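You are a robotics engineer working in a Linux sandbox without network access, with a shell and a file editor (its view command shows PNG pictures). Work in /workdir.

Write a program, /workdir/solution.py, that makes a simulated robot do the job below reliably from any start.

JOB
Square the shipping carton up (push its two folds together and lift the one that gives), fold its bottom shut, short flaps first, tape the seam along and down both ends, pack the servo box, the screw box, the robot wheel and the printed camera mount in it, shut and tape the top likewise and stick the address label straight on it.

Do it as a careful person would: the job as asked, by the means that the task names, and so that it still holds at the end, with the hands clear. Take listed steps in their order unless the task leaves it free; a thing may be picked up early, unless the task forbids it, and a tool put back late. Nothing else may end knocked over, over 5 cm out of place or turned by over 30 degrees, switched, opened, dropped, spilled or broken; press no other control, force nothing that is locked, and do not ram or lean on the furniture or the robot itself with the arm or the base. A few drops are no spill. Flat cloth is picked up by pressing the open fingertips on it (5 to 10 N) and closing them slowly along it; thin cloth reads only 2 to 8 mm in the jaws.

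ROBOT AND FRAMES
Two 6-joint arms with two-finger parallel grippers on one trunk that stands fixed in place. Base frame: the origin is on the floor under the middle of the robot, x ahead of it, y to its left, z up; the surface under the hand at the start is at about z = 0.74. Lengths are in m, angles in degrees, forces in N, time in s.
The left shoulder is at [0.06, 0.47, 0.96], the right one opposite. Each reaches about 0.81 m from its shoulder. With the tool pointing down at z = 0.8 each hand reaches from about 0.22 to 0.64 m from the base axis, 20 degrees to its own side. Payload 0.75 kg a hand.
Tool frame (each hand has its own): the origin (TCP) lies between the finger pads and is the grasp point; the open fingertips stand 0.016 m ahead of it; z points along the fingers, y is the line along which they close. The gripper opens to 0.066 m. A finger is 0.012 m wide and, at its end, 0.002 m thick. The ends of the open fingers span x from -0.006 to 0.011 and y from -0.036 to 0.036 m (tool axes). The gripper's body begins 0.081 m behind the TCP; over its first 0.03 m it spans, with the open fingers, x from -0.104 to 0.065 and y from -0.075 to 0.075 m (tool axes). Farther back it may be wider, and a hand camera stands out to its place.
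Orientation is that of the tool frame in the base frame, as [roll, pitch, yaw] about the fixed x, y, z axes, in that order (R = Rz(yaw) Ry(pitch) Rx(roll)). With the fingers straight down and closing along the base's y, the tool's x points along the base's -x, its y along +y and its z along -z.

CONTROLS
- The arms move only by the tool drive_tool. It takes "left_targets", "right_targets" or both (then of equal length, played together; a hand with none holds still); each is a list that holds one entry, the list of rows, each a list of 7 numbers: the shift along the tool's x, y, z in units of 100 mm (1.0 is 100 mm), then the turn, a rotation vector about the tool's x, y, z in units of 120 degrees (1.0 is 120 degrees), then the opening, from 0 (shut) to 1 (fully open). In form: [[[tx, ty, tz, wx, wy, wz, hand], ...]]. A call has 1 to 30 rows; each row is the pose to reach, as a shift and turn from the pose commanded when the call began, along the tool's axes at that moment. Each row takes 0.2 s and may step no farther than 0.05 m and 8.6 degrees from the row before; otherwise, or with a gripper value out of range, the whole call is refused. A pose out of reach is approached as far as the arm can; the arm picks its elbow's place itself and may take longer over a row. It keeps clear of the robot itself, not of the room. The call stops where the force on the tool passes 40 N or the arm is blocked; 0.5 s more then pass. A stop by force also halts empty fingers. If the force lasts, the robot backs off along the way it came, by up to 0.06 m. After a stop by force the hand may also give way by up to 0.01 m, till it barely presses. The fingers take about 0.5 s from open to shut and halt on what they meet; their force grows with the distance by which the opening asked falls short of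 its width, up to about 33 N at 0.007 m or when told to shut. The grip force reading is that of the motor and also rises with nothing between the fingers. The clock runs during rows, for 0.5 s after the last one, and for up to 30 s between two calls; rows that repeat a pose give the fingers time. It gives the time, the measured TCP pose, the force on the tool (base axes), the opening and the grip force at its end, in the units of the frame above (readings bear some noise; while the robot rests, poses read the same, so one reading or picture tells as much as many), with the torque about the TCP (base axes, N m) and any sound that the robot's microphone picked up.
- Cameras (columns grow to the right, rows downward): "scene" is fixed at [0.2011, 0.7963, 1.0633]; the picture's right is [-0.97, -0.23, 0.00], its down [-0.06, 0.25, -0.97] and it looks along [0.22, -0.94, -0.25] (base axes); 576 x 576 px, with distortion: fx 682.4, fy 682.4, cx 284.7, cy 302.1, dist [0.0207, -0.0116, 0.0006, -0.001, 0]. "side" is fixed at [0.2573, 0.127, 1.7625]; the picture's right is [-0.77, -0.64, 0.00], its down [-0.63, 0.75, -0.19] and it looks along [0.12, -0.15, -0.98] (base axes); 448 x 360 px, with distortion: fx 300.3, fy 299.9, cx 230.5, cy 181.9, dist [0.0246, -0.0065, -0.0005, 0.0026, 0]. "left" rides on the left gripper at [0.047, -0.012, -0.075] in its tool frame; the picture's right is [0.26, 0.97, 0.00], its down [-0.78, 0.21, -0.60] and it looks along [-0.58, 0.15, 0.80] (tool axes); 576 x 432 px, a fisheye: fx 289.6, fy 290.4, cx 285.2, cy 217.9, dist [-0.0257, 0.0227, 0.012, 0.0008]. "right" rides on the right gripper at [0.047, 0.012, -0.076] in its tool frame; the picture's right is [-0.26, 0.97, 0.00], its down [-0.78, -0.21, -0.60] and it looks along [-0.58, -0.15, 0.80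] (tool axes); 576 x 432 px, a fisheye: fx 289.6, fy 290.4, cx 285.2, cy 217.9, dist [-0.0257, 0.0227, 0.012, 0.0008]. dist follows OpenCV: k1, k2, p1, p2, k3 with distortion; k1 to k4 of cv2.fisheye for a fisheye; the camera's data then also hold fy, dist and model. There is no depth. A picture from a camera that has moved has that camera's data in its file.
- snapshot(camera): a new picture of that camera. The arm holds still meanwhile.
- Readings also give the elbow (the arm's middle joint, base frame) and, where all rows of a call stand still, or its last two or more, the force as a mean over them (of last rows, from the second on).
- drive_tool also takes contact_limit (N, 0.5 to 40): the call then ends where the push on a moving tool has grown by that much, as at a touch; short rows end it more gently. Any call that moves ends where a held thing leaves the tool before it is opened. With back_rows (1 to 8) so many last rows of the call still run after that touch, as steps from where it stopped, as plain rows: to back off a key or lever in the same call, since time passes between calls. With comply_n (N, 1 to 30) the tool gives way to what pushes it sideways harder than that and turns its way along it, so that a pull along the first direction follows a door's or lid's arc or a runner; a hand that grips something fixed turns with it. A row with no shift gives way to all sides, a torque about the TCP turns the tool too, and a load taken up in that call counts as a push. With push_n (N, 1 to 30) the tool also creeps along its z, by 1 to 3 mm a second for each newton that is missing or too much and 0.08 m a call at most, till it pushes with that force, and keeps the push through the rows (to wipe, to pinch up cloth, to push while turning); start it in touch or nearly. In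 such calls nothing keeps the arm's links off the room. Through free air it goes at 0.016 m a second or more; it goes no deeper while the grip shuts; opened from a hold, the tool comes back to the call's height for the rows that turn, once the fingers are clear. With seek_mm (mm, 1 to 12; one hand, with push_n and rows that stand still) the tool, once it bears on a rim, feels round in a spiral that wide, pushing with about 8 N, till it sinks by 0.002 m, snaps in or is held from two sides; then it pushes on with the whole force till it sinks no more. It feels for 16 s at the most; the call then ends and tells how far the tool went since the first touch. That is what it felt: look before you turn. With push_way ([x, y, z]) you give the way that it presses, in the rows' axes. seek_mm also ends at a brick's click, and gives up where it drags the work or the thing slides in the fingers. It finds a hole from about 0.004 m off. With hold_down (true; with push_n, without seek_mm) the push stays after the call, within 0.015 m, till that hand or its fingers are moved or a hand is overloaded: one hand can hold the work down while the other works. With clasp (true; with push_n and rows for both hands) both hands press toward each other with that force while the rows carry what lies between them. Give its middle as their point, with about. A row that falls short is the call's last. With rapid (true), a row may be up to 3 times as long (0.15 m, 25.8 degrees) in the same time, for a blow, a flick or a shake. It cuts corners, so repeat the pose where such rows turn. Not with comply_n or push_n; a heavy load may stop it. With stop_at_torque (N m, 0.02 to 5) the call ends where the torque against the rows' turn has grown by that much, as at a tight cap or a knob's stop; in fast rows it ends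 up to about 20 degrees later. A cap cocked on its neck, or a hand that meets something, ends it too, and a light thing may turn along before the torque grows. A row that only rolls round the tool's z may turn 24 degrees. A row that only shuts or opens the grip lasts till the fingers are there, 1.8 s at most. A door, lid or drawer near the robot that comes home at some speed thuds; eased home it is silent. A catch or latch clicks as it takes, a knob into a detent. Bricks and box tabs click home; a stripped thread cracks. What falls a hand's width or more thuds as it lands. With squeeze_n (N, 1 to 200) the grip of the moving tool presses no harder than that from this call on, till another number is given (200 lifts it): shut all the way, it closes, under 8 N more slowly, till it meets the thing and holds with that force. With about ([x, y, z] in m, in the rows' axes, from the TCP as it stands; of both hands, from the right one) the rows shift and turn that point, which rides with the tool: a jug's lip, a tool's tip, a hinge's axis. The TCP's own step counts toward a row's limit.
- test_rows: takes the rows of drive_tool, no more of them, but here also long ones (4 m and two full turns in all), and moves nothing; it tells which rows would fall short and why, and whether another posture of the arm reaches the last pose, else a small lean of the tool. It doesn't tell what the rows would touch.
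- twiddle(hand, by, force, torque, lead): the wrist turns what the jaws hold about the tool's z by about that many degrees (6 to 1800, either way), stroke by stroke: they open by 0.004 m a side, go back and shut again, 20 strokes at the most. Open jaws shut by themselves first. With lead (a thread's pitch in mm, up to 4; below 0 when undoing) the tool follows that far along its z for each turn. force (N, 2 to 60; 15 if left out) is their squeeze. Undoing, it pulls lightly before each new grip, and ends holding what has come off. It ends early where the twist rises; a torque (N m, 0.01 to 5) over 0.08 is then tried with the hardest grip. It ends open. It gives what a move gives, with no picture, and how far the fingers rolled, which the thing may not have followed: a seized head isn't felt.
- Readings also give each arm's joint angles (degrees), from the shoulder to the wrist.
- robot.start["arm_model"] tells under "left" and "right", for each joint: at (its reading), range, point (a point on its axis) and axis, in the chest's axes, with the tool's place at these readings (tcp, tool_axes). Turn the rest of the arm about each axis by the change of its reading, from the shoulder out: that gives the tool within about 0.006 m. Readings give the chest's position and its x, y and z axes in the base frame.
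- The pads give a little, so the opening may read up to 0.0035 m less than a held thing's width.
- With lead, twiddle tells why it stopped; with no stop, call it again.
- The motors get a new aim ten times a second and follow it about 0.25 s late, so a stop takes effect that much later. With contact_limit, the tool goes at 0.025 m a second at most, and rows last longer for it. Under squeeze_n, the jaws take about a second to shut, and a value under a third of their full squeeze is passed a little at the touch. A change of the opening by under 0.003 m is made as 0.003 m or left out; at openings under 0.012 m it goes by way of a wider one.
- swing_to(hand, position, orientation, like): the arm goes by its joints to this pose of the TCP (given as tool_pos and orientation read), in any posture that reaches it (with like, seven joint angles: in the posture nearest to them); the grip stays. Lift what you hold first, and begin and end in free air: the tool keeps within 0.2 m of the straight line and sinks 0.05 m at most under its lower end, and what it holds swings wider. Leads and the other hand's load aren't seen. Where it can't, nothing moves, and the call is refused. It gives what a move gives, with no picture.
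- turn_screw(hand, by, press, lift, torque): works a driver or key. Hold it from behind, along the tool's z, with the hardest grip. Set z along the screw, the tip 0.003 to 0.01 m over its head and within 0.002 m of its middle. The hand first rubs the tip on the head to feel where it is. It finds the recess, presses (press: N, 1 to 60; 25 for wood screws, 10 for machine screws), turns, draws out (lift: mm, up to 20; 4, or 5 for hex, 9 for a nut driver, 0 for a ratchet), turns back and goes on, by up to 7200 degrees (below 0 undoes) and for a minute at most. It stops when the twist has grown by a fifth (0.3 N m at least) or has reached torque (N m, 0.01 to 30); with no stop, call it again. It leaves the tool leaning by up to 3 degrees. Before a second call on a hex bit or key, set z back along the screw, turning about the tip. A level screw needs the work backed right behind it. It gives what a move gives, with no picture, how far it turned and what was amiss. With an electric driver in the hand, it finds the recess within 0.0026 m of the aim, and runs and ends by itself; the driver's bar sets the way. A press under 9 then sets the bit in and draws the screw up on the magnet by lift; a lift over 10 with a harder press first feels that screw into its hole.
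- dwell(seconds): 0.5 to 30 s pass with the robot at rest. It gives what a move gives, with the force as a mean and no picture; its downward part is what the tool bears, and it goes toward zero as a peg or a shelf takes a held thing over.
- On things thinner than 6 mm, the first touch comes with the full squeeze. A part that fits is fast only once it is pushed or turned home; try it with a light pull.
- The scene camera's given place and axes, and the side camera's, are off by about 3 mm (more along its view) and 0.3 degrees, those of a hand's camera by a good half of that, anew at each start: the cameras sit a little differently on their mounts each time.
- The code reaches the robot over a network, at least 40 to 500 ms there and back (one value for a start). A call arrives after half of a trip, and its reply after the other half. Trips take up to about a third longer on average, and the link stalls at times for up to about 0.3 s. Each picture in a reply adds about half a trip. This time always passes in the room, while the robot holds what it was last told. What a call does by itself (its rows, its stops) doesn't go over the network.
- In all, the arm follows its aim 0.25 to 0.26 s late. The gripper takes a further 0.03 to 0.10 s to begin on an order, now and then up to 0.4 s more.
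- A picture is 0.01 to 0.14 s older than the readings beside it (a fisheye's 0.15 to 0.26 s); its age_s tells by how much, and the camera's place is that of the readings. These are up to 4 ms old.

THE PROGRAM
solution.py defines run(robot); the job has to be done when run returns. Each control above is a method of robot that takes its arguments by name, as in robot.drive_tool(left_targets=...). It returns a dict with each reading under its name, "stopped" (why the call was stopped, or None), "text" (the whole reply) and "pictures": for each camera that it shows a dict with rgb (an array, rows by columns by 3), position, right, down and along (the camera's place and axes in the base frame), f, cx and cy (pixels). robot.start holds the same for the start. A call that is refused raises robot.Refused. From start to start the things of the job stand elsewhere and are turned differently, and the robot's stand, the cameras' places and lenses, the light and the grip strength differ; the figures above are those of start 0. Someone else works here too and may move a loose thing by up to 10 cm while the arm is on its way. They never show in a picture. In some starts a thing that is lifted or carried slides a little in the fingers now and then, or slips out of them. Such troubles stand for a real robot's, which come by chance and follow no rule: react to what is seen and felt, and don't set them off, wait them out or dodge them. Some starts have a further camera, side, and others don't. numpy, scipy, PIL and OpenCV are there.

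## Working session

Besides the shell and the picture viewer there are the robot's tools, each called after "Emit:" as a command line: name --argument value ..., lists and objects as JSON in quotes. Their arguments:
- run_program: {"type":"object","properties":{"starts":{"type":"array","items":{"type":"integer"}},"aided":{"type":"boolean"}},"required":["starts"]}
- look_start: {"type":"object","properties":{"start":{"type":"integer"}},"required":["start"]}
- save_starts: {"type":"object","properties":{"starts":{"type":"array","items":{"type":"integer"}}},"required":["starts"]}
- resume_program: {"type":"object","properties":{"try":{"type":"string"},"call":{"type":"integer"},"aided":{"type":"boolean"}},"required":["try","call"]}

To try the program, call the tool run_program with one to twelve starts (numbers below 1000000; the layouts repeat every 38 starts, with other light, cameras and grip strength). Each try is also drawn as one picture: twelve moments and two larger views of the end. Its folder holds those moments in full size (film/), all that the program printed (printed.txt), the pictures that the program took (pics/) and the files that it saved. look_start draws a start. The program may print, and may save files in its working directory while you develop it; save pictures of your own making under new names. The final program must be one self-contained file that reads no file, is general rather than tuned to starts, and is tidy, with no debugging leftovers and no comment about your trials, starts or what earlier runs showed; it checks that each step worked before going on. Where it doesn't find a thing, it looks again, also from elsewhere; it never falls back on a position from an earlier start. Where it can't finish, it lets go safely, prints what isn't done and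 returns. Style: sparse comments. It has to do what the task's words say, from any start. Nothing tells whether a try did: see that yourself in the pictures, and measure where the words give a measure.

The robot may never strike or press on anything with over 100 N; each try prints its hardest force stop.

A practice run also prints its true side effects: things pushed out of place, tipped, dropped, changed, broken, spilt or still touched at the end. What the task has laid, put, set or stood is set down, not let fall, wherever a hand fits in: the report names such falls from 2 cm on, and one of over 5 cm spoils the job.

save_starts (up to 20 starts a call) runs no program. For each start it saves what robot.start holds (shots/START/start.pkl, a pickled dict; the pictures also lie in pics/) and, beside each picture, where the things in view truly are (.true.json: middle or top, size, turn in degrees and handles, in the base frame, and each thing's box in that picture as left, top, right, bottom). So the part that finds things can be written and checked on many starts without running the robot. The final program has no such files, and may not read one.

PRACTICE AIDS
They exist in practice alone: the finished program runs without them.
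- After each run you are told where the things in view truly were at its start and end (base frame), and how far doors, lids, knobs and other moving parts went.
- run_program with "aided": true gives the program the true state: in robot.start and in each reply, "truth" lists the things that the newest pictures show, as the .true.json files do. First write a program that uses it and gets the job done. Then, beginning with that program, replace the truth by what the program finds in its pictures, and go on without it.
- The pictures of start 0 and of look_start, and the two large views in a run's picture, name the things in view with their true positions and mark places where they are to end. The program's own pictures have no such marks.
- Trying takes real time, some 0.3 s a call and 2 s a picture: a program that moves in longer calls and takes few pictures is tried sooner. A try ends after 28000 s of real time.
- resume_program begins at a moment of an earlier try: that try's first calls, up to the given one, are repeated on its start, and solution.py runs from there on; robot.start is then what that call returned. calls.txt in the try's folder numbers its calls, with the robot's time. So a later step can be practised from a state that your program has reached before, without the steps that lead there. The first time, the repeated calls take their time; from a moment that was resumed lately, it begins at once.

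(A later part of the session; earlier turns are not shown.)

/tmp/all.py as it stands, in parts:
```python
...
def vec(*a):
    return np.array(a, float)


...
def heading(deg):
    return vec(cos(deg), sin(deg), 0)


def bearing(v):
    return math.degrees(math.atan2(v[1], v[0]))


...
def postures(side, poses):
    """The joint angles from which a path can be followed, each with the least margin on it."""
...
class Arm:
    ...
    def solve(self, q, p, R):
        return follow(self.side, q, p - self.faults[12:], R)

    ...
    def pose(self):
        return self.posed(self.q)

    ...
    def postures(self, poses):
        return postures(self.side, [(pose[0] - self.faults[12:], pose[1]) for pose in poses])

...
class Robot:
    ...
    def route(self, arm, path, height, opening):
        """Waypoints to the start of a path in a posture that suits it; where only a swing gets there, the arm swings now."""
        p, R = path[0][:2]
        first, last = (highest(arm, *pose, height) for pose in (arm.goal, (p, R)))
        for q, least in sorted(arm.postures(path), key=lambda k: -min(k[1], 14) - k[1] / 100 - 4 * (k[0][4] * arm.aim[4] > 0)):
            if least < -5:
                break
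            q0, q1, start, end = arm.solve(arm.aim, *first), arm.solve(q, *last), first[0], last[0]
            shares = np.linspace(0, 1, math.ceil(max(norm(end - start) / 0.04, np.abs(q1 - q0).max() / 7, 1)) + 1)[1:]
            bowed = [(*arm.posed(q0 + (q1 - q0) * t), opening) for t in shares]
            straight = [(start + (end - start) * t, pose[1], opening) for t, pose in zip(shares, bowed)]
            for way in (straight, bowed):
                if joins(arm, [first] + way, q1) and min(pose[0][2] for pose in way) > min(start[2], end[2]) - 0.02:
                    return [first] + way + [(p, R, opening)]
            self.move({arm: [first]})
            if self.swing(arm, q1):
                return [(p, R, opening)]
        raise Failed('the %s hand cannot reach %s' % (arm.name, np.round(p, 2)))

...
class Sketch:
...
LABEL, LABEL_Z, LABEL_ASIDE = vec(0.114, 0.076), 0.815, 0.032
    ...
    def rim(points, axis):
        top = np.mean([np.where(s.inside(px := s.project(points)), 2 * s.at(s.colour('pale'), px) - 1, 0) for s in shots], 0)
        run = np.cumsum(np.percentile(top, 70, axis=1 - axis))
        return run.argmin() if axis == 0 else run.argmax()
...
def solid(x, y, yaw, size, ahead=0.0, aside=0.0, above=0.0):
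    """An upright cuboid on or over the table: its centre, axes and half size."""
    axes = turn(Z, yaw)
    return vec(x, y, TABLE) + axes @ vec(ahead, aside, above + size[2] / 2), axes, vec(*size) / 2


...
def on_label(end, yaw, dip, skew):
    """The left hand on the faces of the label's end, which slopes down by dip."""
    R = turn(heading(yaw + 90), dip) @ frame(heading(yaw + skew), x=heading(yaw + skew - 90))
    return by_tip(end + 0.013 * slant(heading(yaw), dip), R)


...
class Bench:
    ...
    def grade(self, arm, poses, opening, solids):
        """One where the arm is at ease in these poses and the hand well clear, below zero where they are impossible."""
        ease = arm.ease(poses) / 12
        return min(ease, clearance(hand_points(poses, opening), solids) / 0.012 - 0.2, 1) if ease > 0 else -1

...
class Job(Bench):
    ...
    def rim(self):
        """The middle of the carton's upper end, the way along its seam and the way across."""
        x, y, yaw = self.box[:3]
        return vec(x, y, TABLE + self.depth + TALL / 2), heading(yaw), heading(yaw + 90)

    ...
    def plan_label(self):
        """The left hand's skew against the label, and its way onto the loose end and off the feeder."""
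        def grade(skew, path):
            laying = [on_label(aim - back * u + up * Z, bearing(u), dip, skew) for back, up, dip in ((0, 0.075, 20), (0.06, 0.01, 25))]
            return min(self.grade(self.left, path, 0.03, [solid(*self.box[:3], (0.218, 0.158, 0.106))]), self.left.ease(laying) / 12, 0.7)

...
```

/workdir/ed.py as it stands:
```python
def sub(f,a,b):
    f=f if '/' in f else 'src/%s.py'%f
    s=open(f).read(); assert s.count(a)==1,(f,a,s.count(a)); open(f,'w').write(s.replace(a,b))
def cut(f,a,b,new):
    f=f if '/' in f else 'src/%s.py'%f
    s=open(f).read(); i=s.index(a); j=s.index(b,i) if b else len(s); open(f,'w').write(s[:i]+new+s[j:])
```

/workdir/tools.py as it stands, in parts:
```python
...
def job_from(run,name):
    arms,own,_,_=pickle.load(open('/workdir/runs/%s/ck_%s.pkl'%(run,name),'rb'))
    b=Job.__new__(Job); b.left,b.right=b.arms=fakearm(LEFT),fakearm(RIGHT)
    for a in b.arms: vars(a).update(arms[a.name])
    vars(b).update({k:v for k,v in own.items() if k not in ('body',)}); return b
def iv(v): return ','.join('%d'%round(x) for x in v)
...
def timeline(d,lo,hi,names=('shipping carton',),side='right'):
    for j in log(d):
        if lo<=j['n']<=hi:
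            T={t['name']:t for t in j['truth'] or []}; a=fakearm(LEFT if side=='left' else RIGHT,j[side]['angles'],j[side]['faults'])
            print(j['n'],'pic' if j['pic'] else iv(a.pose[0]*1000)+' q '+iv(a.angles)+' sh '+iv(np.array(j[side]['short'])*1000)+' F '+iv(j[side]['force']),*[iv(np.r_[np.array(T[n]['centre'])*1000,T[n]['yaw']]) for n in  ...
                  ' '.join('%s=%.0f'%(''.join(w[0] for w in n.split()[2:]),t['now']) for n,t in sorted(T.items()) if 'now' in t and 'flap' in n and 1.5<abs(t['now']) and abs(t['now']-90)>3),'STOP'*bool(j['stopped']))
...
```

```bash
cd /workdir && python3 - <<'EOF'
from tools import *
for run in ('080_start45','080_start48','080_start19','080_start3','080_start9','080_start14','079_start75'):
    b=job_from(run,'sealed2'); top,u,w=b.rim(); skew,path=b.plan_label(); print(run,iv(b.box[:3]*(1000,1000,1)),'label',iv(b.label*(1000,1000,1)),'skew',skew)
    yaw=bearing(u)
    for sk in (0,-15,15,-30,30,-45):
        o=[]
        for end in (top - 0.045 * u - 0.008 * w + 0.002 * Z, top - 0.045 * u - 0.032 * w + 0.002 * Z):
            at=lambda back,up,dip=20:on_label(end-back*u+up*Z,yaw,dip,sk)
            P=b.left.postures([at(0, 0.075), at(0.014, 0.006, 25), at(0.07, 0.012, 25)])
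            q,l=max(P,key=lambda k:k[1]); o.append('%d (%s)'%(l,iv(q)))
        (x, y, ly)=b.label; way=heading(ly); end = vec(x, y, LABEL_Z + 0.002) - LABEL[0] / 2 * way
        g=[b.grade(b.left,[on_label(end - back * way + up * Z, ly, dip, sk) for back, up in ((0.032, 0.03), (0.03, 0.005), (0, 0), (0.01, 0.03), (0.035, 0.09))],0.03,[solid(*b.box[:3], (0.218, 0.158, 0.106))]) for dip in (20,27,34)]
        if run[-2:] in('45','48','t3'): print('   ',sk,*o,np.round(g,1))
EOF
```

```text
080_start45 352,-140,-94 label 560,129,25 skew 0
    0 26 (51,38,87,101,40,-31) 28 (54,36,91,105,39,-35) [1. 1. 1.]
    -15 18 (47,46,72,84,57,-16) 21 (49,43,78,87,55,-19) [1 1 1]
    15 21 (57,34,96,133,27,-59) 21 (60,32,99,140,27,-65) [-1.   0.1  0.3]
    -30 6 (45,59,48,76,76,-3) 11 (47,54,57,78,73,-8) [1 1 1]
    30 19 (64,33,99,5,-25,76) 9 (67,32,102,11,-27,71) [-1 -1 -1]Traceback (most recent call last):
  File "<stdin>", line 10, in <module>
ValueError: max() iterable argument is empty
```

```bash
cd /workdir && sed -n '930,938p' runs/080_start45/calls.txt | cut -c1-300; python3 - <<'EOF'
from tools import *
for run,n in (('080_start45',936),('080_start48',1005),('080_start19',958)):
    timeline('runs/'+run,n-3,n,(),'left')
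    b=job_from(run,'failed_label'); top,u,w=b.rim(); arm=b.left; skew,_=b.plan_label(); yaw=bearing(u)
    end=top - 0.045 * u - 0.008 * w + 0.002 * Z
    at=lambda back,up,dip=20:on_label(end-back*u+up*Z,yaw,dip,skew)
    print([(iv(q),round(l)) for q,l in arm.postures([at(0, 0.075), at(0.014, 0.006, 25), at(0.07, 0.012, 25)])])
EOF
```

```text
930 1471.1 s drive_tool
931 1472.3 s dwell
932 1474.8 s drive_tool
933 1475.1 s snapshot
934 1478.7 s drive_tool
935 1479.9 s drive_tool
936 1481.0 s drive_tool
937 1482.2 s drive_tool
938 1483.5 s drive_tool
933 pic  
934 470,90,908 q 63,46,75,-75,77,-154 sh 3,-1,0 F 5,-8,-4  
935 472,86,970 q 63,40,72,-74,79,-162 sh 2,3,0 F 2,-1,-5  
936 472,86,970 q 63,40,72,-74,79,-162 sh 2,3,0 F 0,-2,-6  
[('51,38,87,101,40,-31', 26), ('51,38,87,-79,-40,149', 26)]
1002 448,10,909 q 57,33,101,-130,39,-112 sh 0,1,-2 F 6,-7,-6  
1003 pic  
1004 447,10,909 q 57,33,102,-130,39,-112 sh 1,0,-2 F 5,-7,-6  
1005 447,10,972 q 57,25,100,-119,33,-125 sh 0,0,-2 F 0,-2,-6  
[('45,64,39,74,80,0', 3), ('45,64,39,-106,-80,-180', -18)]
955 pic  
956 486,62,906 q 60,39,89,-90,54,-140 sh 2,-1,2 F 5,-7,-4  
957 485,62,968 q 60,32,88,-85,54,-150 sh 3,-1,2 F 0,-1,-5  
958 485,62,969 q 60,32,88,-85,54,-150 sh 3,-1,1 F 1,-1,-5  
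[('47,46,73,84,57,-17', 19), ('47,46,73,-96,-57,163', 12)]
```

```bash
cd /workdir && python3 - <<'EOF'
from ed import *
sub('bot', """            for way in (straight, bowed):""", """            level = [(vec(*bow[0][:2], pose[0][2]), *pose[1:]) for bow, pose in zip(bowed, straight)]
            for way in (straight, bowed, level):""")
EOF
python3 - <<'EOF'
from tools import *
class Stub(Robot):
    def __init__(s): pass
    def move(s,*a,**k): return True
    def swing(s,*a): return False
for run in ('080_start45','080_start48','080_start19'):
    b=job_from(run,'failed_label'); top,u,w=b.rim(); arm=b.left; skew,_=b.plan_label(); yaw=bearing(u)
    end=top - 0.045 * u - 0.008 * w + 0.002 * Z
    at=lambda back,up,dip=20:on_label(end-back*u+up*Z,yaw,dip,skew)
    try:
        way=Stub().route(arm,[at(0, 0.075), at(0.014, 0.006, 25), at(0.07, 0.012, 25)],0.97,None)
        q=arm.aim; print(run,len(way))
        for p in way[::4]:
            q=arm.solve(q,*p[:2]); print('  ',iv(p[0]*1000),iv(q),'dip %d'%np.degrees(np.arcsin(-p[1][2,2])),'up',p[1][2,1].round(2))
    except Failed as e: print(run,e)
EOF
```

```text
080_start45 26
   474,89,970 62,41,72,-72,80,-160 dip 20 up -0.94
   431,91,970 60,34,67,-43,81,-145 dip 47 up -0.6
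   372,65,970 59,31,64,-16,85,-119 dip 74 up -0.13
   319,19,970 57,30,66,9,79,-87 dip 79 up 0.08
   294,-33,970 55,29,72,33,65,-57 dip 56 up -0.14
   304,-74,970 53,31,80,59,49,-35 dip 35 up -0.63
   347,-92,970 51,33,85,93,39,-21 dip 19 up -0.94
080_start48 31
   448,10,970 58,26,101,-123,30,-124 dip 17 up -0.94
   492,41,970 56,29,91,-93,37,-110 dip 22 up -0.62
   507,69,970 54,31,80,-62,47,-98 dip 34 up -0.08
   492,74,970 53,34,66,-36,62,-81 dip 51 up 0.3
   456,50,970 51,39,51,-13,78,-57 dip 72 up 0.29
   413,1,970 49,46,37,11,87,-30 dip 75 up -0.09
   376,-54,970 47,52,33,38,85,-6 dip 51 up -0.59
   356,-92,970 46,58,36,66,81,5 dip 24 up -0.91
080_start19 26
   488,62,970 60,33,87,-86,55,-151 dip 19 up -0.94
   468,88,970 58,29,80,-54,61,-137 dip 40 up -0.56
   426,84,970 56,28,72,-26,71,-113 dip 63 up -0.07
   379,52,970 53,29,66,-2,77,-81 dip 82 up 0.13
   343,2,970 51,32,65,22,74,-49 dip 66 up -0.13
   332,-52,970 49,35,68,48,64,-24 dip 43 up -0.63
   352,-92,970 47,41,71,81,58,-10 dip 19 up -0.94
```

```bash
cd /workdir && wc -l src/*.py && cat b.sh mk.sh && cat exp/stand_in.py exp/r1.py exp/r2.py && ls runs 2>/dev/null | tail -5; ls
```

```text
   244 src/bot.py
   106 src/cam.py
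   100 src/dbg.py
   143 src/job1.py
   238 src/job2.py
   103 src/job3.py
   113 src/job4.py
   195 src/job5.py
   138 src/job6.py
   128 src/job7.py
   167 src/kin.py
    24 src/main.py
   120 src/main_dev.py
    79 src/plan.py
    36 src/room.py
   127 src/scene.py
   193 src/see.py
    85 src/shapes.py
  2339 total
#!/bin/bash
# b.sh exp/x.py : dev build
cd /workdir; ./mk.sh kin cam bot see shapes scene room plan $(ls src/job*.py) dbg main_dev "$@"
#!/bin/bash
# mk.sh file... : builds solution.py from parts (bare names are src/NAME.py)
cd /workdir; : > solution.py
for f in "$@"; do if [ -f "$f" ]; then cat "$f"; else cat src/$f.py; fi >> solution.py; done
python3 -m py_compile solution.py


def loud(on):
    BOT.loud = on


def todo(job, first, last):
    steps = [('survey', job.survey), ('square', job.square_up), ('stood', lambda: job.stand(ON_FLAPS)), ('folded', job.fold), ('sealed', job.seal),
             ('tipped', job.tip_over), ('upright', lambda: job.stand(ON_BOTTOM)), ('packed', job.pack), ('folded2', job.fold), ('sealed2', job.seal), ('label', job.stick_label)]
    names = [n for n, _ in steps]
    return steps[names.index(first):names.index(last) + 1]


def resync(job, robot, run, name):
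    restore(job, '/workdir/runs/%s/ck_%s.pkl' % (run, name))
    BOT.last.update({k: v for k, v in robot.start.items() if k != 'pictures'})
    for a in job.arms:
        a.read(robot.start); a.opening = a.gap; a.rest()
    for a in job.arms:
        job.bot.swing(a, a.q)


def run(robot):
    job = Job(robot)
    stages(job, todo(job, 'survey', 'label'))


def run(robot):
    job = Job(robot)
    resync(job, robot, '071_start56', 'sealed')
    print(job.front); job.front = max(job.front, 0.225); job.choose_site()
    stages(job, todo(job, 'tipped', 'label'))
080_start45
080_start48
080_start50
080_start62
080_start9
__pycache__
armfit.py
b.sh
boxes.pkl
calib.py
calib2.py
calib3.py
calib4.py
chk.py
ck.py
col.py
dims.py
ed.py
exp
faults.pkl
g1.py
g2.py
lay.py
lay2.py
layouts.pkl
mk.sh
old
pics
runs
s.sh
sag.py
sag2.py
shots
sm.py
solution.py
src
src_071
start0
stiff.py
t1.py
t10.py
t11.py
t12.py
t13.py
t14.py
t15.py
t16.py
t17.py
t18.py
t19.py
t2.py
t20.py
t21.py
t22.py
t23.py
t24.py
t25.py
t3.py
t4.py
t5.py
t6.py
t7.py
t8.py
t9.py
tab.py
tools.py
uplay.py
v
```

```bash
cd /workdir && cat src/job4.py src/main.py
```

```text
    def rim(self):
        """The middle of the carton's upper end, the way along its seam and the way across."""
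        x, y, yaw = self.box[:3]
        return vec(x, y, TABLE + self.depth + TALL / 2), heading(yaw), heading(yaw + 90)

    def flaps(self, *angles):
        return np.r_[self.box[:4], angles]

    def follow(self, paths, step):
        for k in range(len(paths[self.left])):
            self.bot.move({arm: path[k:k + 1] for arm, path in paths.items()}, step=step, insist=1)
            for arm in self.arms:
                arm.correct(0.5)

    def fold_short(self):
        """Both hands push the short flaps in against each other, off the middle by as much as squares the carton."""
        def at(arm, inward, height, dip, gap=0.03, force=0.0):
            way, aside = u * arm.side, np.clip((90 - self.box[3]) * 0.002, -0.024, 0.024) * arm.side
            spot = top - (LONG / 2 - inward + abs(aside * cos(self.box[3]))) * way + height * Z - (0.01 + aside) * w
            return (*by_pad(spot, bearing(way), dip, gap), force * unit(height * way - inward * Z))

        def path(arm, steep):
            flap = min(self.box[6 + arm.side], 0)
            astride = 0.072 * sin(flap) - 0.02
            arc = ((astride, 0.1, 62, 0.044), (astride, 0.072 * cos(flap) - 0.016, 68, 0.044), (-0.006, 0.056, 68, 0.036),
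                   (0.004, 0.055, 68, 0.03, 1), (0.013, 0.053, 68, 0.03, 2), (0.022, 0.049, 68, 0.03, 3), (0.032, 0.041, 66, 0.03, 3),
                   (0.041, 0.027, 58, 0.024, 4), (0.045, 0.01, 50, 0.015, 4), (0.043, -0.01, 45, 0.015, 4), (0.038, -0.024, 45, 0.015, 4))
            return [at(arm, inward, height, min(dip, steep), *more) for inward, height, dip, *more in arc]

        top, u, w = self.rim()
        paths = {arm: max((path(arm, steep) for steep in (68, 62, 56, 50)), key=lambda path: min(arm.ease(path), 8)) for arm in self.arms}
        self.bot.travel(paths, self.height, 0.044)
        self.bot.settle(*self.arms, within=0.003, tries=1)
        paths = {arm: path[1:] for arm, path in paths.items()}
        self.follow(paths, 0.012)
        self.bot.wait(3)
        self.bot.move({arm: [at(arm, 0.03, 0.03, 48, 0.015), at(arm, -0.01, 0.1, 55, 0.015)] for arm in self.arms}, step=0.025, insist=1)

    def crease(self, end, gap):
        """Pinches a short flap against its wall, so that it stays level."""
        def at(opening, height=-0.024):
            tip = top + end * u * (0.108 - min(opening, 0.03) / 2) + height * Z + 0.0016 * (90 - dip) * w
            return (*by_tip(tip, pointing(self.box[2] + 90, dip)), opening)

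        arm, (top, u, w) = self.right, self.rim()
        for dip in (90, 82, 74, 66):
            if arm.ease([at(OPEN, 0.1), at(OPEN)]) > 8:
                break
        self.bot.travel({arm: [at(OPEN, 0.1), at(OPEN)]}, self.height, OPEN)
        self.bot.move({arm: [at(OPEN, 0.035)]})
        self.bot.settle(arm, within=0.003, tries=1)
        self.bot.move({arm: [(*at(OPEN), -3 * Z)]}, step=0.015)
        self.bot.move({arm: [at(opening) for opening in (0.045, 0.045, 0.03, 0.03, 0.02, 0.02, gap, gap)]}, insist=4)
        self.bot.wait(3)
        self.bot.move({arm: [(*at(0.03), FREE), at(OPEN), at(OPEN), at(OPEN, 0.03), at(OPEN, 0.1)]}, step=0.03, insist=4)

    def at_long(self, arm, inward, height, force=0.0):
        """The left hand at the near flap, the right hand at the far one, with the inner finger at a place from the hinge."""
        top, u, w = self.rim()
        way = w * arm.side
        tip = top - (0.113 - inward) * way + (height + 0.004) * Z + np.interp(inward, (0.005, 0.025), (0.02, 0.004)) * u * arm.side
        return (*by_tip(tip, pointing(bearing(u * arm.side), 50 - 5 * arm.side)), OPEN, force * unit(height * way - inward * Z))

    def bend_long(self, starts, arc, leave):
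        """Turns both long flaps at once along an arc (angle, radius, torque)."""
        paths = {arm: [self.at_long(arm, r * sin(a), r * cos(a), torque / r) for a, r, torque in arc] for arm in self.arms}
        starts = dict(zip(self.arms, starts))
        self.bot.travel({arm: [self.at_long(arm, starts[arm], 0.11)] + path for arm, path in paths.items()}, self.height, OPEN)
        self.bot.move({arm: [self.at_long(arm, starts[arm], 0.05)] for arm in self.arms}, step=0.03)
        self.bot.settle(*self.arms, within=0.003, tries=1)
        self.follow(paths, 0.015)
        self.bot.wait(6)
        self.bot.move({arm: [self.at_long(arm, *spot) for spot in leave] for arm in self.arms}, step=0.02, insist=1)

    def fold_long(self):
        arc = ((-25, 0.054, 0), (-10, 0.052, 0.1), (5, 0.052, 0.15), (18, 0.052, 0.22), (30, 0.05, 0.33), (42, 0.048, 0.42), (55, 0.045, 0.44),
               (68, 0.042, 0.38), (82, 0.04, 0.4), (92, 0.04, 0.5))
        self.bend_long([min(-0.02, -0.015 + 0.075 * sin(flap)) for flap in self.box[4::2]],
                       [point for point in arc if point[0] > min(*self.box[4::2], 0) - 5], ((0.04, 0.03), (0.025, 0.06), (0, 0.11)))

    def spread(self):
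        """Bends the long flaps outwards, so that a hand fits between them."""
        for more in (0, 8, 16):
            if max(self.box[4::2]) < -22:
                return
            arc = ((5, 0.055, 0), (-8, 0.055, -0.15), (-22, 0.054, -0.25), (-36, 0.052, -0.35), (-48, 0.05, -0.4), (-56 - more, 0.048, -0.42))
            self.bend_long([0.02 + 0.075 * sin(flap) for flap in self.box[4::2]], arc, ((-0.02, 0.05), (-0.01, 0.11)))
            self.see_box(self.flaps(-32, 0, -32, 0), self.box)
        if max(self.box[4::2]) > -15:
            raise Failed('the long flaps do not stay spread')

    def fold(self):
        """Folds the upper end shut, short flaps first."""
        for gap, enough in ((0.012, 88), (0.012, 88), (0.009, 87), (0.009, 85), (0.009, 80)):
            if min(self.box[5::2]) > enough:
                break
            if min(self.box[5::2]) < 55:
                self.fold_short()
                self.see_box(self.flaps(self.box[4], 66, self.box[6], 66), self.box)
            self.rest(self.left)
            for end, flap in zip((1, -1), self.box[5::2]):
                if 55 < flap <= enough:
                    self.crease(end, gap)
            self.see_box(self.flaps(self.box[4], 89, self.box[6], 89), self.box)
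        else:
            raise Failed('the short flaps do not stay down')
        for _ in range(3):
            self.fold_long()
            self.see_box(self.flaps(53, 89, 53, 89), self.box)
            if min(self.box[4::2]) > 38:
                return
        raise Failed('the long flaps do not stay folded')


def run(robot):
    job = Job(robot)
    steps = [('finding the things', job.survey), ('squaring the carton up', job.square_up),
             ('standing it bottom up', lambda: job.stand(ON_FLAPS)), ('folding the bottom', job.fold), ('taping the bottom', job.seal),
             ('laying it over', job.tip_over), ('standing it upright', lambda: job.stand(ON_BOTTOM)), ('packing', job.pack),
             ('folding the top', job.fold), ('taping the top', job.seal), ('sticking the label on', job.stick_label)]
    troubles = []
    while steps and len(troubles) < 4:
        try:
            if troubles:
                job.let_go()
                job.review()
            steps[0][1]()
            steps, troubles = steps[1:], []
        except (Failed, robot.Refused) as trouble:
            troubles.append(trouble)
    try:
        job.let_go()
    except (Failed, robot.Refused) as trouble:
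        print('The hands may not be clear:', trouble)
    if steps:
        print('Not done: %s (%s)' % (', '.join(name for name, _ in steps), troubles[0]))
```

```bash
cd /workdir && cat src/job1.py src/job2.py src/job3.py
```

```text
# ------------------------------------------------------------------ the job

SURVEY = (((0.34, 0.10, 1.03, -25, 95), (0.32, -0.47, 1.05, 0, 95)), ((0.33, 0.24, 1.05, -10, 102), (0.36, -0.22, 1.06, 0, 104)),
          ((0.42, 0.14, 1.0, -90, 62), (0.42, -0.33, 1.0, 90, 66)), ((0.30, 0.12, 1.02, -10, 66), (0.30, -0.25, 1.02, 5, 68)))
FARTHER = (((0.33, 0.02, 1.02, -50, 80), (0.33, -0.58, 1.03, -20, 85)), ((0.42, 0.3, 1.03, -20, 85), (0.38, -0.1, 1.02, 40, 80)))
OVER_GUN = ((0.36, -0.22, 1.06, 0, 104), (0.42, -0.32, 1.02, -90, 62), (0.32, -0.44, 1.05, 0, 92), (0.36, -0.6, 1.04, -15, 88),
            (0.4, -0.66, 1.0, 70, 62))
HIGH = 1.05


def posed(x, y, z, azimuth, dip):
    return vec(x, y, z), pointing(azimuth, dip)


class Bench:
    """Knows where the things lie, and moves the items and the flat carton about."""

    def __init__(self, robot):
        self.bot = Robot(robot)
        self.left, self.right = self.arms = self.bot.arms
        self.items, self.gun, self.label = {}, None, None
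        self.tube = self.box = self.depth = None
        self.taped = self.astray = False

    @property
    def flat(self):
        return self.tube[:3]

    @property
    def height(self):
        """The height at which the hands pass over the carton."""
        lying = 0.97 if self.tube is not None and self.tube[3] > 10 else 0.9
        return lying if self.box is None else max(lying, TABLE + self.depth + 0.18)

    def views(self, stations, arms=None):
        shots = []
        for station in stations:
            paths = {arm: [posed(x, y, max(z, self.height + 0.01), *way)] for arm, (x, y, z, *way) in zip(arms or self.arms, station)}
            self.bot.travel(paths, 0, OPEN)
            shots += [self.bot.look(arm) for arm in paths]
        return shots

    def survey(self):
        for arm in self.arms:
            self.bot.swing(arm, arm.q)
        every = []
        for stations in (SURVEY, FARTHER, SURVEY):
            every += self.views(stations)
            shots = {arm: [shot for shot in every if shot.arm is arm] for arm in self.arms}
            for arm in self.arms:
                arm.white = np.median([shot.white for shot in shots[arm]], 0)
                dark = np.max([shot.light for shot in shots[arm]], 0) < -0.6
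                arm.fingers = cv2.dilate(dark.astype(np.float32), np.ones((5, 5)))
                for shot in shots[arm]:
                    shot.balance(arm.white)
                    shot.fingers = arm.fingers
            faults = calibrate(self.arms, shots)
            if faults is None:
                continue
            for arm, found in zip(self.arms, faults):
                arm.recalibrate(found)
            carton, label, gun = find_flat(every), find_label(every), find_gun(every)
            items = {name: find_item(every, name) for name in ITEMS}
            if not any(place is None for place in (carton, label, gun, *items.values())):
                self.tube, self.label, self.gun, self.items = np.r_[carton, 0], label, gun, items
                self.front, self.end = find_rims(every)
                return self.choose_site()
        raise Failed('the carton, the items, the label and the tape gun were not all found')

    def fixtures(self):
        return [solid(0, 0, 0, (0.36, 1.4, 0.1)), solid(*self.label, (0.122, 0.122, 0.078), 0.026), solid(*self.label, (*LABEL, 0.028), above=0.05),
                solid(*self.gun, (0.13, 0.03, 0.048), -0.09, -0.018), solid(*self.gun, (0.07, 0.104, 0.058), 0.036, 0.01),
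                solid(*self.gun, (0.104, 0.07, 0.058), 0.036, 0.01), solid(*self.gun, (0.07, 0.06, 0.058), 0.12, -0.033)]

    def loose(self, but=None):
        return [solid(*place, ITEMS[name][1]) for name, place in self.items.items() if name != but]

    def watch(self, target, arms=None, wide=1.0):
        """Pictures of a spot from both sides."""
        paths = {}
        for arm in arms or self.arms:
            azimuth = bearing(target - shoulder(arm.side))
            options = [(target - wide * far * slant(heading(azimuth + k), dip), pointing(azimuth + k, dip + 10))
                       for dip in (62, 52, 42, 72, 32) for k in (0, -20, 20) for far in (0.24, 0.3)]
            paths[arm] = [next((pose for pose in options if arm.ease([pose]) > 12 and pose[0][2] > target[2] + 0.15),
                               max(options, key=lambda pose: arm.ease([pose])))]
        self.bot.travel(paths, self.height, OPEN)
        return [self.bot.look(arm) for arm in paths]

    def rest(self, *arms):
        poses = {arm: posed(0.3, 0.36 * arm.side, HIGH, -25 * arm.side, 85) for arm in arms}
        paths = {arm: [pose] for arm, pose in poses.items() if norm(arm.goal[0] - pose[0]) > 0.02}
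        if paths:
            self.bot.travel(paths, HIGH, OPEN)

    def other(self, arm):
        return self.right if arm is self.left else self.left

    def choose_site(self):
        """Where the carton is to stand: in reach of both hands, with room to be turned."""
        def cost(p):
            return abs(p[1] + 0.14) + abs(p[0] - 0.35) + 5 * max(0, 0.15 - clearance(p[None], self.fixtures()))
        spots = grid((self.front + 0.1, 0.45), (-0.25, -0.09), 0.005).reshape(-1, 3)
        self.site = np.r_[min(spots, key=cost)[:2], -82]
        self.dock = vec(self.front + 0.05, self.site[1] + 0.18)

    def opening(self, place, slack=1.0):
        """How the left hand leans if the carton can be opened and stood up from this place, else None."""
        solids = self.fixtures()
        spread = flat_print(place)
        if spread[:, 0].max() > max(0.59, flat_print(self.flat)[:, 0].max()) or place[0] < self.front + 0.075 * slack:
            return None
        fars = [far_fold(place, square) for square in (0, 45, 90)]
        back = 0.015 * heading(place[2])
        if min(clearance(spread, solids), clearance(spread + 0.06 * Z, solids) - 0.004) < 0.01 * slack - 0.004:
            return None
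        if clearance(hand_points(fars + [moved(fars[0], back)], 0), solids) < 0.012 * slack:
            return None
        if self.right.ease(fars) < 16 * slack:
            return None
        if any(clearance(footprint(*(place + (self.site - place) * t), 0.22, 0.252 - 0.07 * t), solids) < 0.012 * slack for t in (0.3, 0.6)):
            return None
        for skew in sorted((0, -12, -24), key=lambda skew: -min(self.left.ease([near_fold(place, skew)]), 19)) + [12]:
            low = near_fold(place, skew)
            if self.left.ease([low]) > 14 * slack and clearance(hand_points([low, moved(low, -back)], 0), solids) > 0.015 * slack:
                for dip in (55, 45, 35):
                    if self.left.ease([near_fold(place, skew, dip, raised) for raised in (0, 25, 52)]) > 10 * slack:
                        return (skew, dip) if self.left.ease(standing_up(self.left, place, self.site, ON_FLAPS)) > 7 * slack else None
        return None

    def choose_flat(self):
        """The place nearest to where the flat carton lies from which it can be opened."""
        if self.opening(self.flat, 0.8):
            return self.flat
        places = [vec(x, y, yaw) for x in np.arange(0.3, 0.47, 0.015) for y in np.arange(-0.27, 0.03, 0.015) for yaw in range(-115, -59, 5)]
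        places.sort(key=lambda place: norm((place - self.flat) * (1, 1, 0.003)))
        for slack in (1.3, 1.0, 0.8, 0.6):
            for place in places:
                if self.opening(place, slack):
                    return place
        raise Failed('there is no room to open the carton')

    def body(self):
        if self.box is None:
            return solid(*self.flat, (0.366, 0.252, 0.01), WIDE / 2)
        near, far = 0.082 - FLAP * np.sin(np.radians(np.minimum(self.box[4::2], 0)))
        return solid(*self.box[:3], (0.222, near + far, 0.18), 0, (far - near) / 2)

    def obstacles(self, but=None):
        return self.fixtures() + self.loose(but) + [self.body()]

    def grade(self, arm, poses, opening, solids):
        """One where the arm is at ease in these poses and the hand well clear, below zero where they are impossible."""
        ease = arm.ease(poses) / 12
        return min(ease, clearance(hand_points(poses, opening), solids) / 0.012 - 0.2, 1) if ease > 0 else -1

    def plan_shift(self, arm, name, targets):
        """The grade, grip and target with which an item is moved best."""
        best, around_it = (-1, None, None), self.obstacles(name)
        for grasp in grasps(name):
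            pose, lean = holding(self.items[name], grasp), abs(grasp[1] - 90) / 200 + 0.3 * (grasp[2] > 0.055)
            first = self.grade(arm, [hover(pose), pose], OPEN, around_it)
            for k, target in enumerate(targets):
                if first - lean - k / 500 <= max(best[0], 0):
                    break
                pose = holding(target, grasp)
                second = self.grade(arm, [hover(pose), pose], grasp[2] + 0.012, around_it)
                best = max(best, (min(first, second) - lean - k / 500, grasp, target), key=lambda plan: plan[0])
        return best

    def search(self, name):
        for wide in (1.0, 1.3):
            place = find_item(self.watch(vec(*self.items[name][:2], TABLE), wide=wide), name, around(self.items[name], 0.2 * wide))
            if place is not None:
                break
        else:
            place = find_item(self.views(SURVEY + FARTHER), name, WHOLE_TOP)
        if place is None:
            raise Failed('the %s is not to be found' % name)
        self.items[name] = place
        self.rest(*self.arms)

    def descend(self, arm, pose):
        """Lowers the open hand over a thing; False, with the hand raised again, if a finger lands on it."""
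        for by in (0.014, 0.006, 0):
            if not self.bot.move({arm: [hover(pose, by)]}, step=0.02) or arm.pose[0][2] > hover(pose, by)[0][2] + 0.009:
                self.bot.move({arm: [hover(pose, 0.06)]}, insist=1)
                return False
        self.bot.settle(arm, within=0.003, tries=1)
        return True

    def pick(self, arm, name, grasp):
        """Looks again while it comes closer and lifts the item; False if that is not where it was or does not come along."""
        pose = holding(self.items[name], grasp)
        self.rest(self.other(arm))
        self.bot.travel({arm: [hover(pose), pose]}, self.height, OPEN)
        for _ in range(2):
            place = find_item([self.bot.look(arm)], name, around(self.items[name]))
            if place is None:
                self.search(name)
                return False
            change = place - self.items[name]
            change[2] = 0 if name == 'robot wheel' else wrap(change[2], 180)
            self.items[name] = self.items[name] + change
            pose = holding(self.items[name], grasp)
            if norm(change * (1, 1, 0.001)) > 0.02 or arm.ease([hover(pose), pose]) < 1:
                return False
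            self.bot.move({arm: [hover(pose, 0.04)]})
            self.bot.settle(arm)
        if not self.descend(arm, pose):
            return False
        self.bot.grip(arm, 0, squeeze_n=10)
        if not 0.015 < arm.gap < 0.062:
            self.release(arm, pose, OPEN)
            return False
        arm.carry(arm.gap, pose)
        self.bot.move({arm: [moved(pose, 0.04 * Z)]}, step=0.02)
        return True

    def open(self, arm, more=0.016):
        arm.carry()
        self.bot.grip(arm, min(arm.gap + more, OPEN), squeeze_n=200)

    def release(self, arm, pose, more=0.016):
        arm.carry()
        self.bot.move({arm: [pose]}, step=0.02)
        self.open(arm, more)
        self.bot.move({arm: [moved(pose, 0.03 * Z), moved(pose, 0.08 * Z)]}, step=0.03)

    def put_down(self, arm, pose, height):
        self.bot.travel({arm: [moved(pose, 0.02 * Z), pose]}, height)
        self.bot.settle(arm)
        self.release(arm, pose)

    def shift(self, arm, name, grasp, target):
        """Moves an item to another place on the table; False if it has to be tried again."""
        if not self.pick(arm, name, grasp):
            return False
        pose = holding(target, grasp)
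        way = np.linspace(arm.goal[0], pose[0], 12) * (1, 1, 0) + (TABLE + 0.04) * Z
        clear = clearance(way, self.fixtures()[1:] + [self.body()] * (self.box is not None)) > 0.1
        self.put_down(arm, pose, 0.82 if clear else self.height)
        self.items[name] = target
        return True

    def nudge(self, name):
        """Pushes an item that no hand can take to where one can."""
        place, solids, plans = self.items[name], self.obstacles(name), []
        spot = vec(*place[:2], TABLE + 0.009)
        for way in map(heading, range(0, 360, 20)):
            end = spot + 0.06 * way
            there = np.r_[end[:2], place[2]]
            if clearance(np.array([(spot + end) / 2, end]), solids) < 0.03 or end[0] < self.front + 0.04 or end[1] > self.end - 0.04:
                continue
            gain = 0.1 * self.handy(name, there) + 0.05 * self.graspable(self.right, name, there, solids) - norm(end[:2] - self.dock)
            for arm, dip in itertools.product(self.arms, (75, 60, 48, 38)):
                azimuth = bearing(spot - shoulder(arm.side))
                back = 0.05 + max(0, -way @ heading(azimuth)) * 0.035 * cos(dip) / sin(dip)
                path = [edge_on(tip, azimuth, dip, azimuth - 90 * arm.side) for tip in (spot - back * way, spot, end - 0.03 * way)]
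                grade = self.grade(arm, [moved(path[0], k * Z) for k in (0.06, 0.03)] + path, 0, solids)
                plans += [(min(grade, 0.7) / 4 + gain, arm, path)] * int(grade > 0.2)
        if not plans:
            raise Failed('the %s is out of reach' % name)
        _, arm, path = max(plans, key=lambda plan: plan[0])
        self.rest(self.other(arm))
        self.bot.travel({arm: [moved(path[0], 0.04 * Z)] + path}, self.height, 0)
        self.bot.settle(arm)
        self.bot.move({arm: [moved(path[0], 0.015 * Z)]}, step=0.012)
        if arm.short[2] > -0.009:
            self.bot.move({arm: path + [moved(path[-1], 0.06 * Z)]}, step=0.012)
        self.search(name)

    def standing_room(self):
        return solid(*self.site, (0.25, 0.22, 0.18))

    def graspable(self, arm, name, place, solids):
        return any(self.grade(arm, [hover(pose), pose], OPEN, solids) > 0.4
                   for grasp in grasps(name) for pose in [holding(place, grasp)])

    def handy(self, name, place):
        """Whether the left hand can still fetch an item from a place when the carton stands."""
        return self.graspable(self.left, name, place, self.fixtures() + [self.standing_room()])

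    def make_room(self, goal, way):
        """Moves the items that lie where the carton or the hands have to go."""
        lean = self.opening(goal, 0.6)
        low = near_fold(goal, *lean)
        ring = [self.site[:2] + r * heading(k)[:2] for r in (0.08, 0.15) for k in range(0, 360, 12)]
        busy = np.concatenate(
            [flat_print(place) for place in way[1:] + [goal] * (len(way) > 1)]
            + [footprint(*(goal + (self.site - goal) * t), 0.24, 0.26) for t in (0.3, 0.6)]
            + [hand_points([low, moved(low, -0.03 * heading(goal[2]))], 0) - 0.015 * Z, np.c_[ring, np.full(len(ring), TABLE)]])
        spare = np.concatenate([busy, flat_print(self.flat), footprint(*self.dock, 0, 0.1, 0.1)])
        for _ in range(14):
            names = [name for name, place in self.items.items() if clearance(busy, [solid(*place, ITEMS[name][1])]) < 0.015
                     or clearance(vec(*place[:2], TABLE)[None], [self.body()]) < 0.01 or not self.handy(name, place)]
            if not names:
                return
            for arms, avoid in ((self.arms, spare), ([self.right], flat_print(self.flat))):
                plans = [(*self.plan_shift(arm, name, self.parking(arm, name, avoid)), arm, name) for arm in arms for name in names]
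                grade, grasp, target, arm, name = max(plans, key=lambda plan: min(plan[0], 0.3) + plan[0] / 100 + plan[3].side / 20 * (plan[0] > 0))
                if grade > 0:
                    self.shift(arm, name, grasp, target)
                    break
            else:
                self.nudge(names[0])
        raise Failed('the items could not be moved out of the way')

    def parking(self, arm, name, spare):
        """Free places for an item, the roomiest and nearest first, each with several turns."""
        others, spots = self.fixtures() + self.loose(name) + [self.standing_room()], []
        for p in grid((self.front + 0.05, 0.6), (-0.1, self.end - 0.045), 0.02).reshape(-1, 3):
            room = min(clearance(p[None], others) - 0.035, np.linalg.norm(spare - p, axis=1).min() - 0.04)
            far, left = (norm((p - shoulder(side))[:2]) for side in (arm.side, LEFT))
            if room > 0.012 and 0.22 < min(far, left) and max(far - 0.04, left) < 0.6:
                spots.append((0.2 * norm(p[:2] - self.items[name][:2]) + max(0, far - 0.52, left - 0.52) - min(room, 0.04), *p[:2]))
        places = (vec(x, y, yaw) for _, x, y in sorted(spots)[:30] for yaw in range(0, 360, 30))
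        free = (place for place in places if clearance(spare, [solid(*place, ITEMS[name][1])]) > 0.022 and self.handy(name, place))
        return list(itertools.islice(free, 48))

    def see_flat(self, guess):
        centre = vec(guess[0], guess[1], TABLE) + WIDE / 2 * heading(guess[2])
        for wide in (1.1, 1.3):
            shots = self.watch(centre, wide=wide)
            fit = best_fit(shots, lying, (guess, spot_flat(shots)), PLACE)
            if fit.share > 0.6:
                self.tube = np.r_[fit.x, 0]
                return
        raise Failed('the flat carton is not to be seen')

    def plan_drag(self, goal):
        """The flat carton's way and the hands' paths. One hand alone either slides it by its middle or turns it by its end."""
        def room(place):
            return min(clearance(flat_print(place), self.fixtures()), 0.02)

        def press(arm, way, spots):
            paths = (pressing(arm.side, way, spot, dip) for dip in (88, 78, 70, 62) for spot in spots)
            return next((path for path in paths if self.grade(arm, [moved(path[0], 0.06 * Z)] + path[::3], OPEN, self.fixtures()) > 0.7), None)

        shares, change = np.linspace(0, 1, 7), goal - self.flat
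        way = max(([self.flat + change * (t, t, t ** lead) for t in shares] for lead in (1, 2, 0.5)), key=lambda way: min(map(room, way[2:])))
        paths = {self.left: press(self.left, way, ((-0.06, 0), (-0.06, -0.05), (-0.07, -0.08))),
                 self.right: press(self.right, way, ((0.21, 0), (0.19, -0.04), (0.19, 0.04)))}
        if None not in paths.values():
            return way, paths
        plans, middle, end = [], ((0.075, 0), (0.1, 0), (0.13, 0)), ((0.24, 0), (0.22, 0))
        for part, spots in ((change * (1, 1, 0), middle), (change * (1, 0, 0), middle), (change * (0, 0, 1), end)):
            way = list(itertools.takewhile(lambda place: room(place) > min(0.008, room(self.flat) - 0.002), (self.flat + part * t for t in shares)))
            path = len(way) > 1 and press(self.right, way, spots)
            plans += [(way, {self.right: path})] * bool(path)
        if not plans:
            raise Failed('the flat carton is out of reach')
        return min(plans, key=lambda plan: norm((plan[0][-1] - goal) * (1, 1, 0.003)))

    def drag(self, paths):
        """Presses on the flat carton and slides it."""
        if self.left not in paths:
            self.rest(self.left)
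        self.bot.travel({arm: [moved(path[0], 0.02 * Z)] + path for arm, path in paths.items()}, self.height, OPEN)
        self.bot.move({arm: [path[0], (None, None, None, -8 * Z)] + [(*pose, None, 4 * unit(pose[0] - before[0]) - 8 * Z)
                                                                    for before, pose in zip(path, path[1:])]
                       for arm, path in paths.items()}, step=0.012, spin=4, insist=2)
        self.bot.settle(*paths, within=0.005, tries=1)
        self.bot.move({arm: [(*arm.pose, None, FREE), moved(arm.pose, 0.05 * Z)] for arm in paths}, step=0.025, insist=1)

    def lay_out(self):
        """Makes room and brings the flat carton to where both hands can open it."""
        for _ in range(7):
            before, goal = self.flat, self.choose_flat()
            way, paths = ([goal], None) if (goal == before).all() else self.plan_drag(goal)
            self.make_room(goal, way)
            self.see_flat(before)
            if norm((self.flat - before) * (1, 1, 0.003)) < 0.02:
                if paths:
                    self.drag(paths)
                    self.see_flat(way[-1])
                if norm((self.flat - goal) * (1, 1, 0.003)) < 0.02 and self.opening(self.flat, 0.6):
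                    return
        raise Failed('the flat carton could not be brought within reach')


class Job(Bench):
    def see_box(self, *guesses):
        """Place, squareness and flaps of the standing carton."""
        for wide in (1.15, 1.4):
            shots = self.watch(vec(*guesses[0][:2], TABLE + self.depth + 0.04), wide=wide)
            fit = fit_box(shots, self.depth, guesses)
            if fit.share > 0.55:
                self.box = fit.x
                return shots
        raise Failed('the carton is not to be seen')

    def see_carton(self):
        """Looks whether the carton lies or stands, where both may be, and how."""
        if self.tube is None:
            return self.see_box(self.box, self.flaps(90, 90, 90, 90), self.flaps(53, 89, 53, 89), self.flaps(0, 80, 0, 80))
        places = [place[:3] for place in (self.tube, self.box) if place is not None]
        for wide in (1.2, 1.45):
            shots = self.watch(vec(*np.mean(places, 0)[:2], TABLE + 0.06 * len(places)), wide=wide)
            squares = (85, 2, 40) if self.depth is None else (88,)
            fit = tube = best_fit(shots, lambda *x: lying(*x, 90 * self.taped), [np.r_[place, k] for place in places for k in squares], np.r_[PLACE, 15])
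            if self.box is not None:
                box = fit_box(shots, self.depth, [np.r_[place, self.box[3:]] for place in places[::-1]])
                fit = max(tube, box, key=lambda fit: fit.share)
            if fit.share > 0.6:
                self.tube, self.box = (fit.x, None) if fit is tube else (None, fit.x)
                return shots
        raise Failed('the carton is not to be seen')

    def bend(self, place, squeeze, higher):
        """Pushes the two folds together, lifts the right one and bends the walls past square, so that they stay."""
        def push(square, force):
            self.bot.move({left: [(*low, None, 0.5 * force * u)], right: [(*moved(far_fold(place, square), lift), None, -force * u)]},
                          step=0.012, insist=2)

        left, right, u = self.left, self.right, heading(place[2])
        lean = self.opening(place[:3], 0.3) or (0, 45)
        out = unit(flat(vec(*place[:2], 0) - shoulder(LEFT)))
        brace, first = u - 0.6 * out * (out @ u), place[3] * (place[3] > 10)
        low, rising = near_fold(place, *lean), [near_fold(place, *lean, raised) for raised in (5, 10, 18, 26, 34, 42, 50)]
        starts = {left: moved(low, -0.013 * u), right: moved(far_fold(place, first), 0.013 * u)}
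        self.bot.travel({left: [moved(starts[left], 0.015 * Z), low] + rising,
                         right: [moved(starts[right], 0.01 * Z), far_fold(place, 45), far_fold(place, 86)]}, self.height, 0)
        self.bot.settle(left, right)
        self.bot.move({left: [moved(starts[left], -0.005 * Z)], right: [moved(starts[right], -0.0117 * Z * (not first))]}, step=0.007)
        level = np.clip([arm.pose[0][2] - starts[arm][0][2] for arm in self.arms], -0.012, (0.005, -0.003))
        low, lift = moved(low, (level[0] - 0.001) * Z), (level[1] + 0.0077 + higher) * Z * (not first)
        self.bot.move({right: [moved(starts[right], lift - 0.004 * u)]})
        self.bot.settle(right, within=0.0006, tries=3)
        for force in (0, 4, 8):
            push(first, force)
        if not first:
            for square, force in [(0, 12), (3.5, 12)] + [(7.5, force) for force in np.arange(12, squeeze + 1, 3.5)]:
                push(square, force)
        for square in (10, 14, 19, 25, 32, 40, 50, 62, 74, 86):
            if square > first:
                push(square, np.interp(square, (10, 35, 86), (12 if first else squeeze, 10, 8)))
            span = norm(right.pose[0] + TIP * right.pose[1][:, 2] - left.pose[0] - TIP * left.pose[1][:, 2])
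            if square == 32 and not first and span > 0.359:
                for square in (20, 10, 0):
                    push(square, 6)
                break
        else:
            self.bot.move({left: [(*moved(pose, 0.003 * u), None, 8 * brace) for pose in rising]}, step=0.012, insist=2)
            self.bot.wait(6)
            self.bot.move({left: [(*pose, None, 2 * brace) for pose in rising[::-1] + [moved(low, 0.004 * Z)]]}, step=0.015, insist=2)
        self.bot.move({arm: [(None, None, None, FREE), moved(arm.goal, way + 0.02 * Z), moved(arm.goal, way + 0.08 * Z)]
                       for arm, way in ((left, -0.03 * u), (right, 0.05 * u * (square > 40) + 0.005 * u))}, step=0.015, insist=2)

    def square_up(self):
        for squeeze, higher in ((22.5, 0), (22.5, 0.001), (26, 0), (26, -0.001), (26, 0.002)):
            if self.tube[3] < 10:
                self.lay_out()
            if self.tube[3] < 76:
                place, self.tube = self.tube, np.r_[self.flat, 85]
                self.bend(place, squeeze, higher)
                self.see_carton()
        if self.tube[3] < 76:
            raise Failed('the carton does not stay square')

    def stand(self, depth):
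        """Takes the lying carton by its upper flap and stands it with that end up."""
        if self.box is not None:
            return
        arm, u = self.left, heading(self.tube[2])
        path = standing_up(arm, self.tube + np.r_[(WIDE * cos(self.tube[3]) * u)[:2], 0, 0], self.site, depth)
        before = moved(path[0], -0.042 * heading(self.tube[2] + 90))
        self.rest(self.right)
        self.bot.travel({arm: [moved(before, 0.03 * Z), before] + path}, 1.0, 0.045)
        self.bot.move({arm: [before]})
        self.bot.settle(arm)
        self.bot.move({arm: [path[0]]}, step=0.02)
        self.bot.grip(arm, 0, squeeze_n=200)
        self.depth, self.box = depth, np.r_[self.site, 90, 0, 0, 0, 0]
        arm.carry(CARD)
        self.bot.move({arm: [moved(pose, 0.002 * Z) for pose in path[1:]] + path[-1:]}, step=0.02, insist=1)
        self.bot.settle(arm, within=0.005, tries=1)
        self.open(arm, 0.042)
        self.bot.move({arm: [hover(path[-1], 0.06)]}, step=0.03)
        self.see_carton()
        if self.box is None:
            raise Failed('the carton did not come to stand')
```

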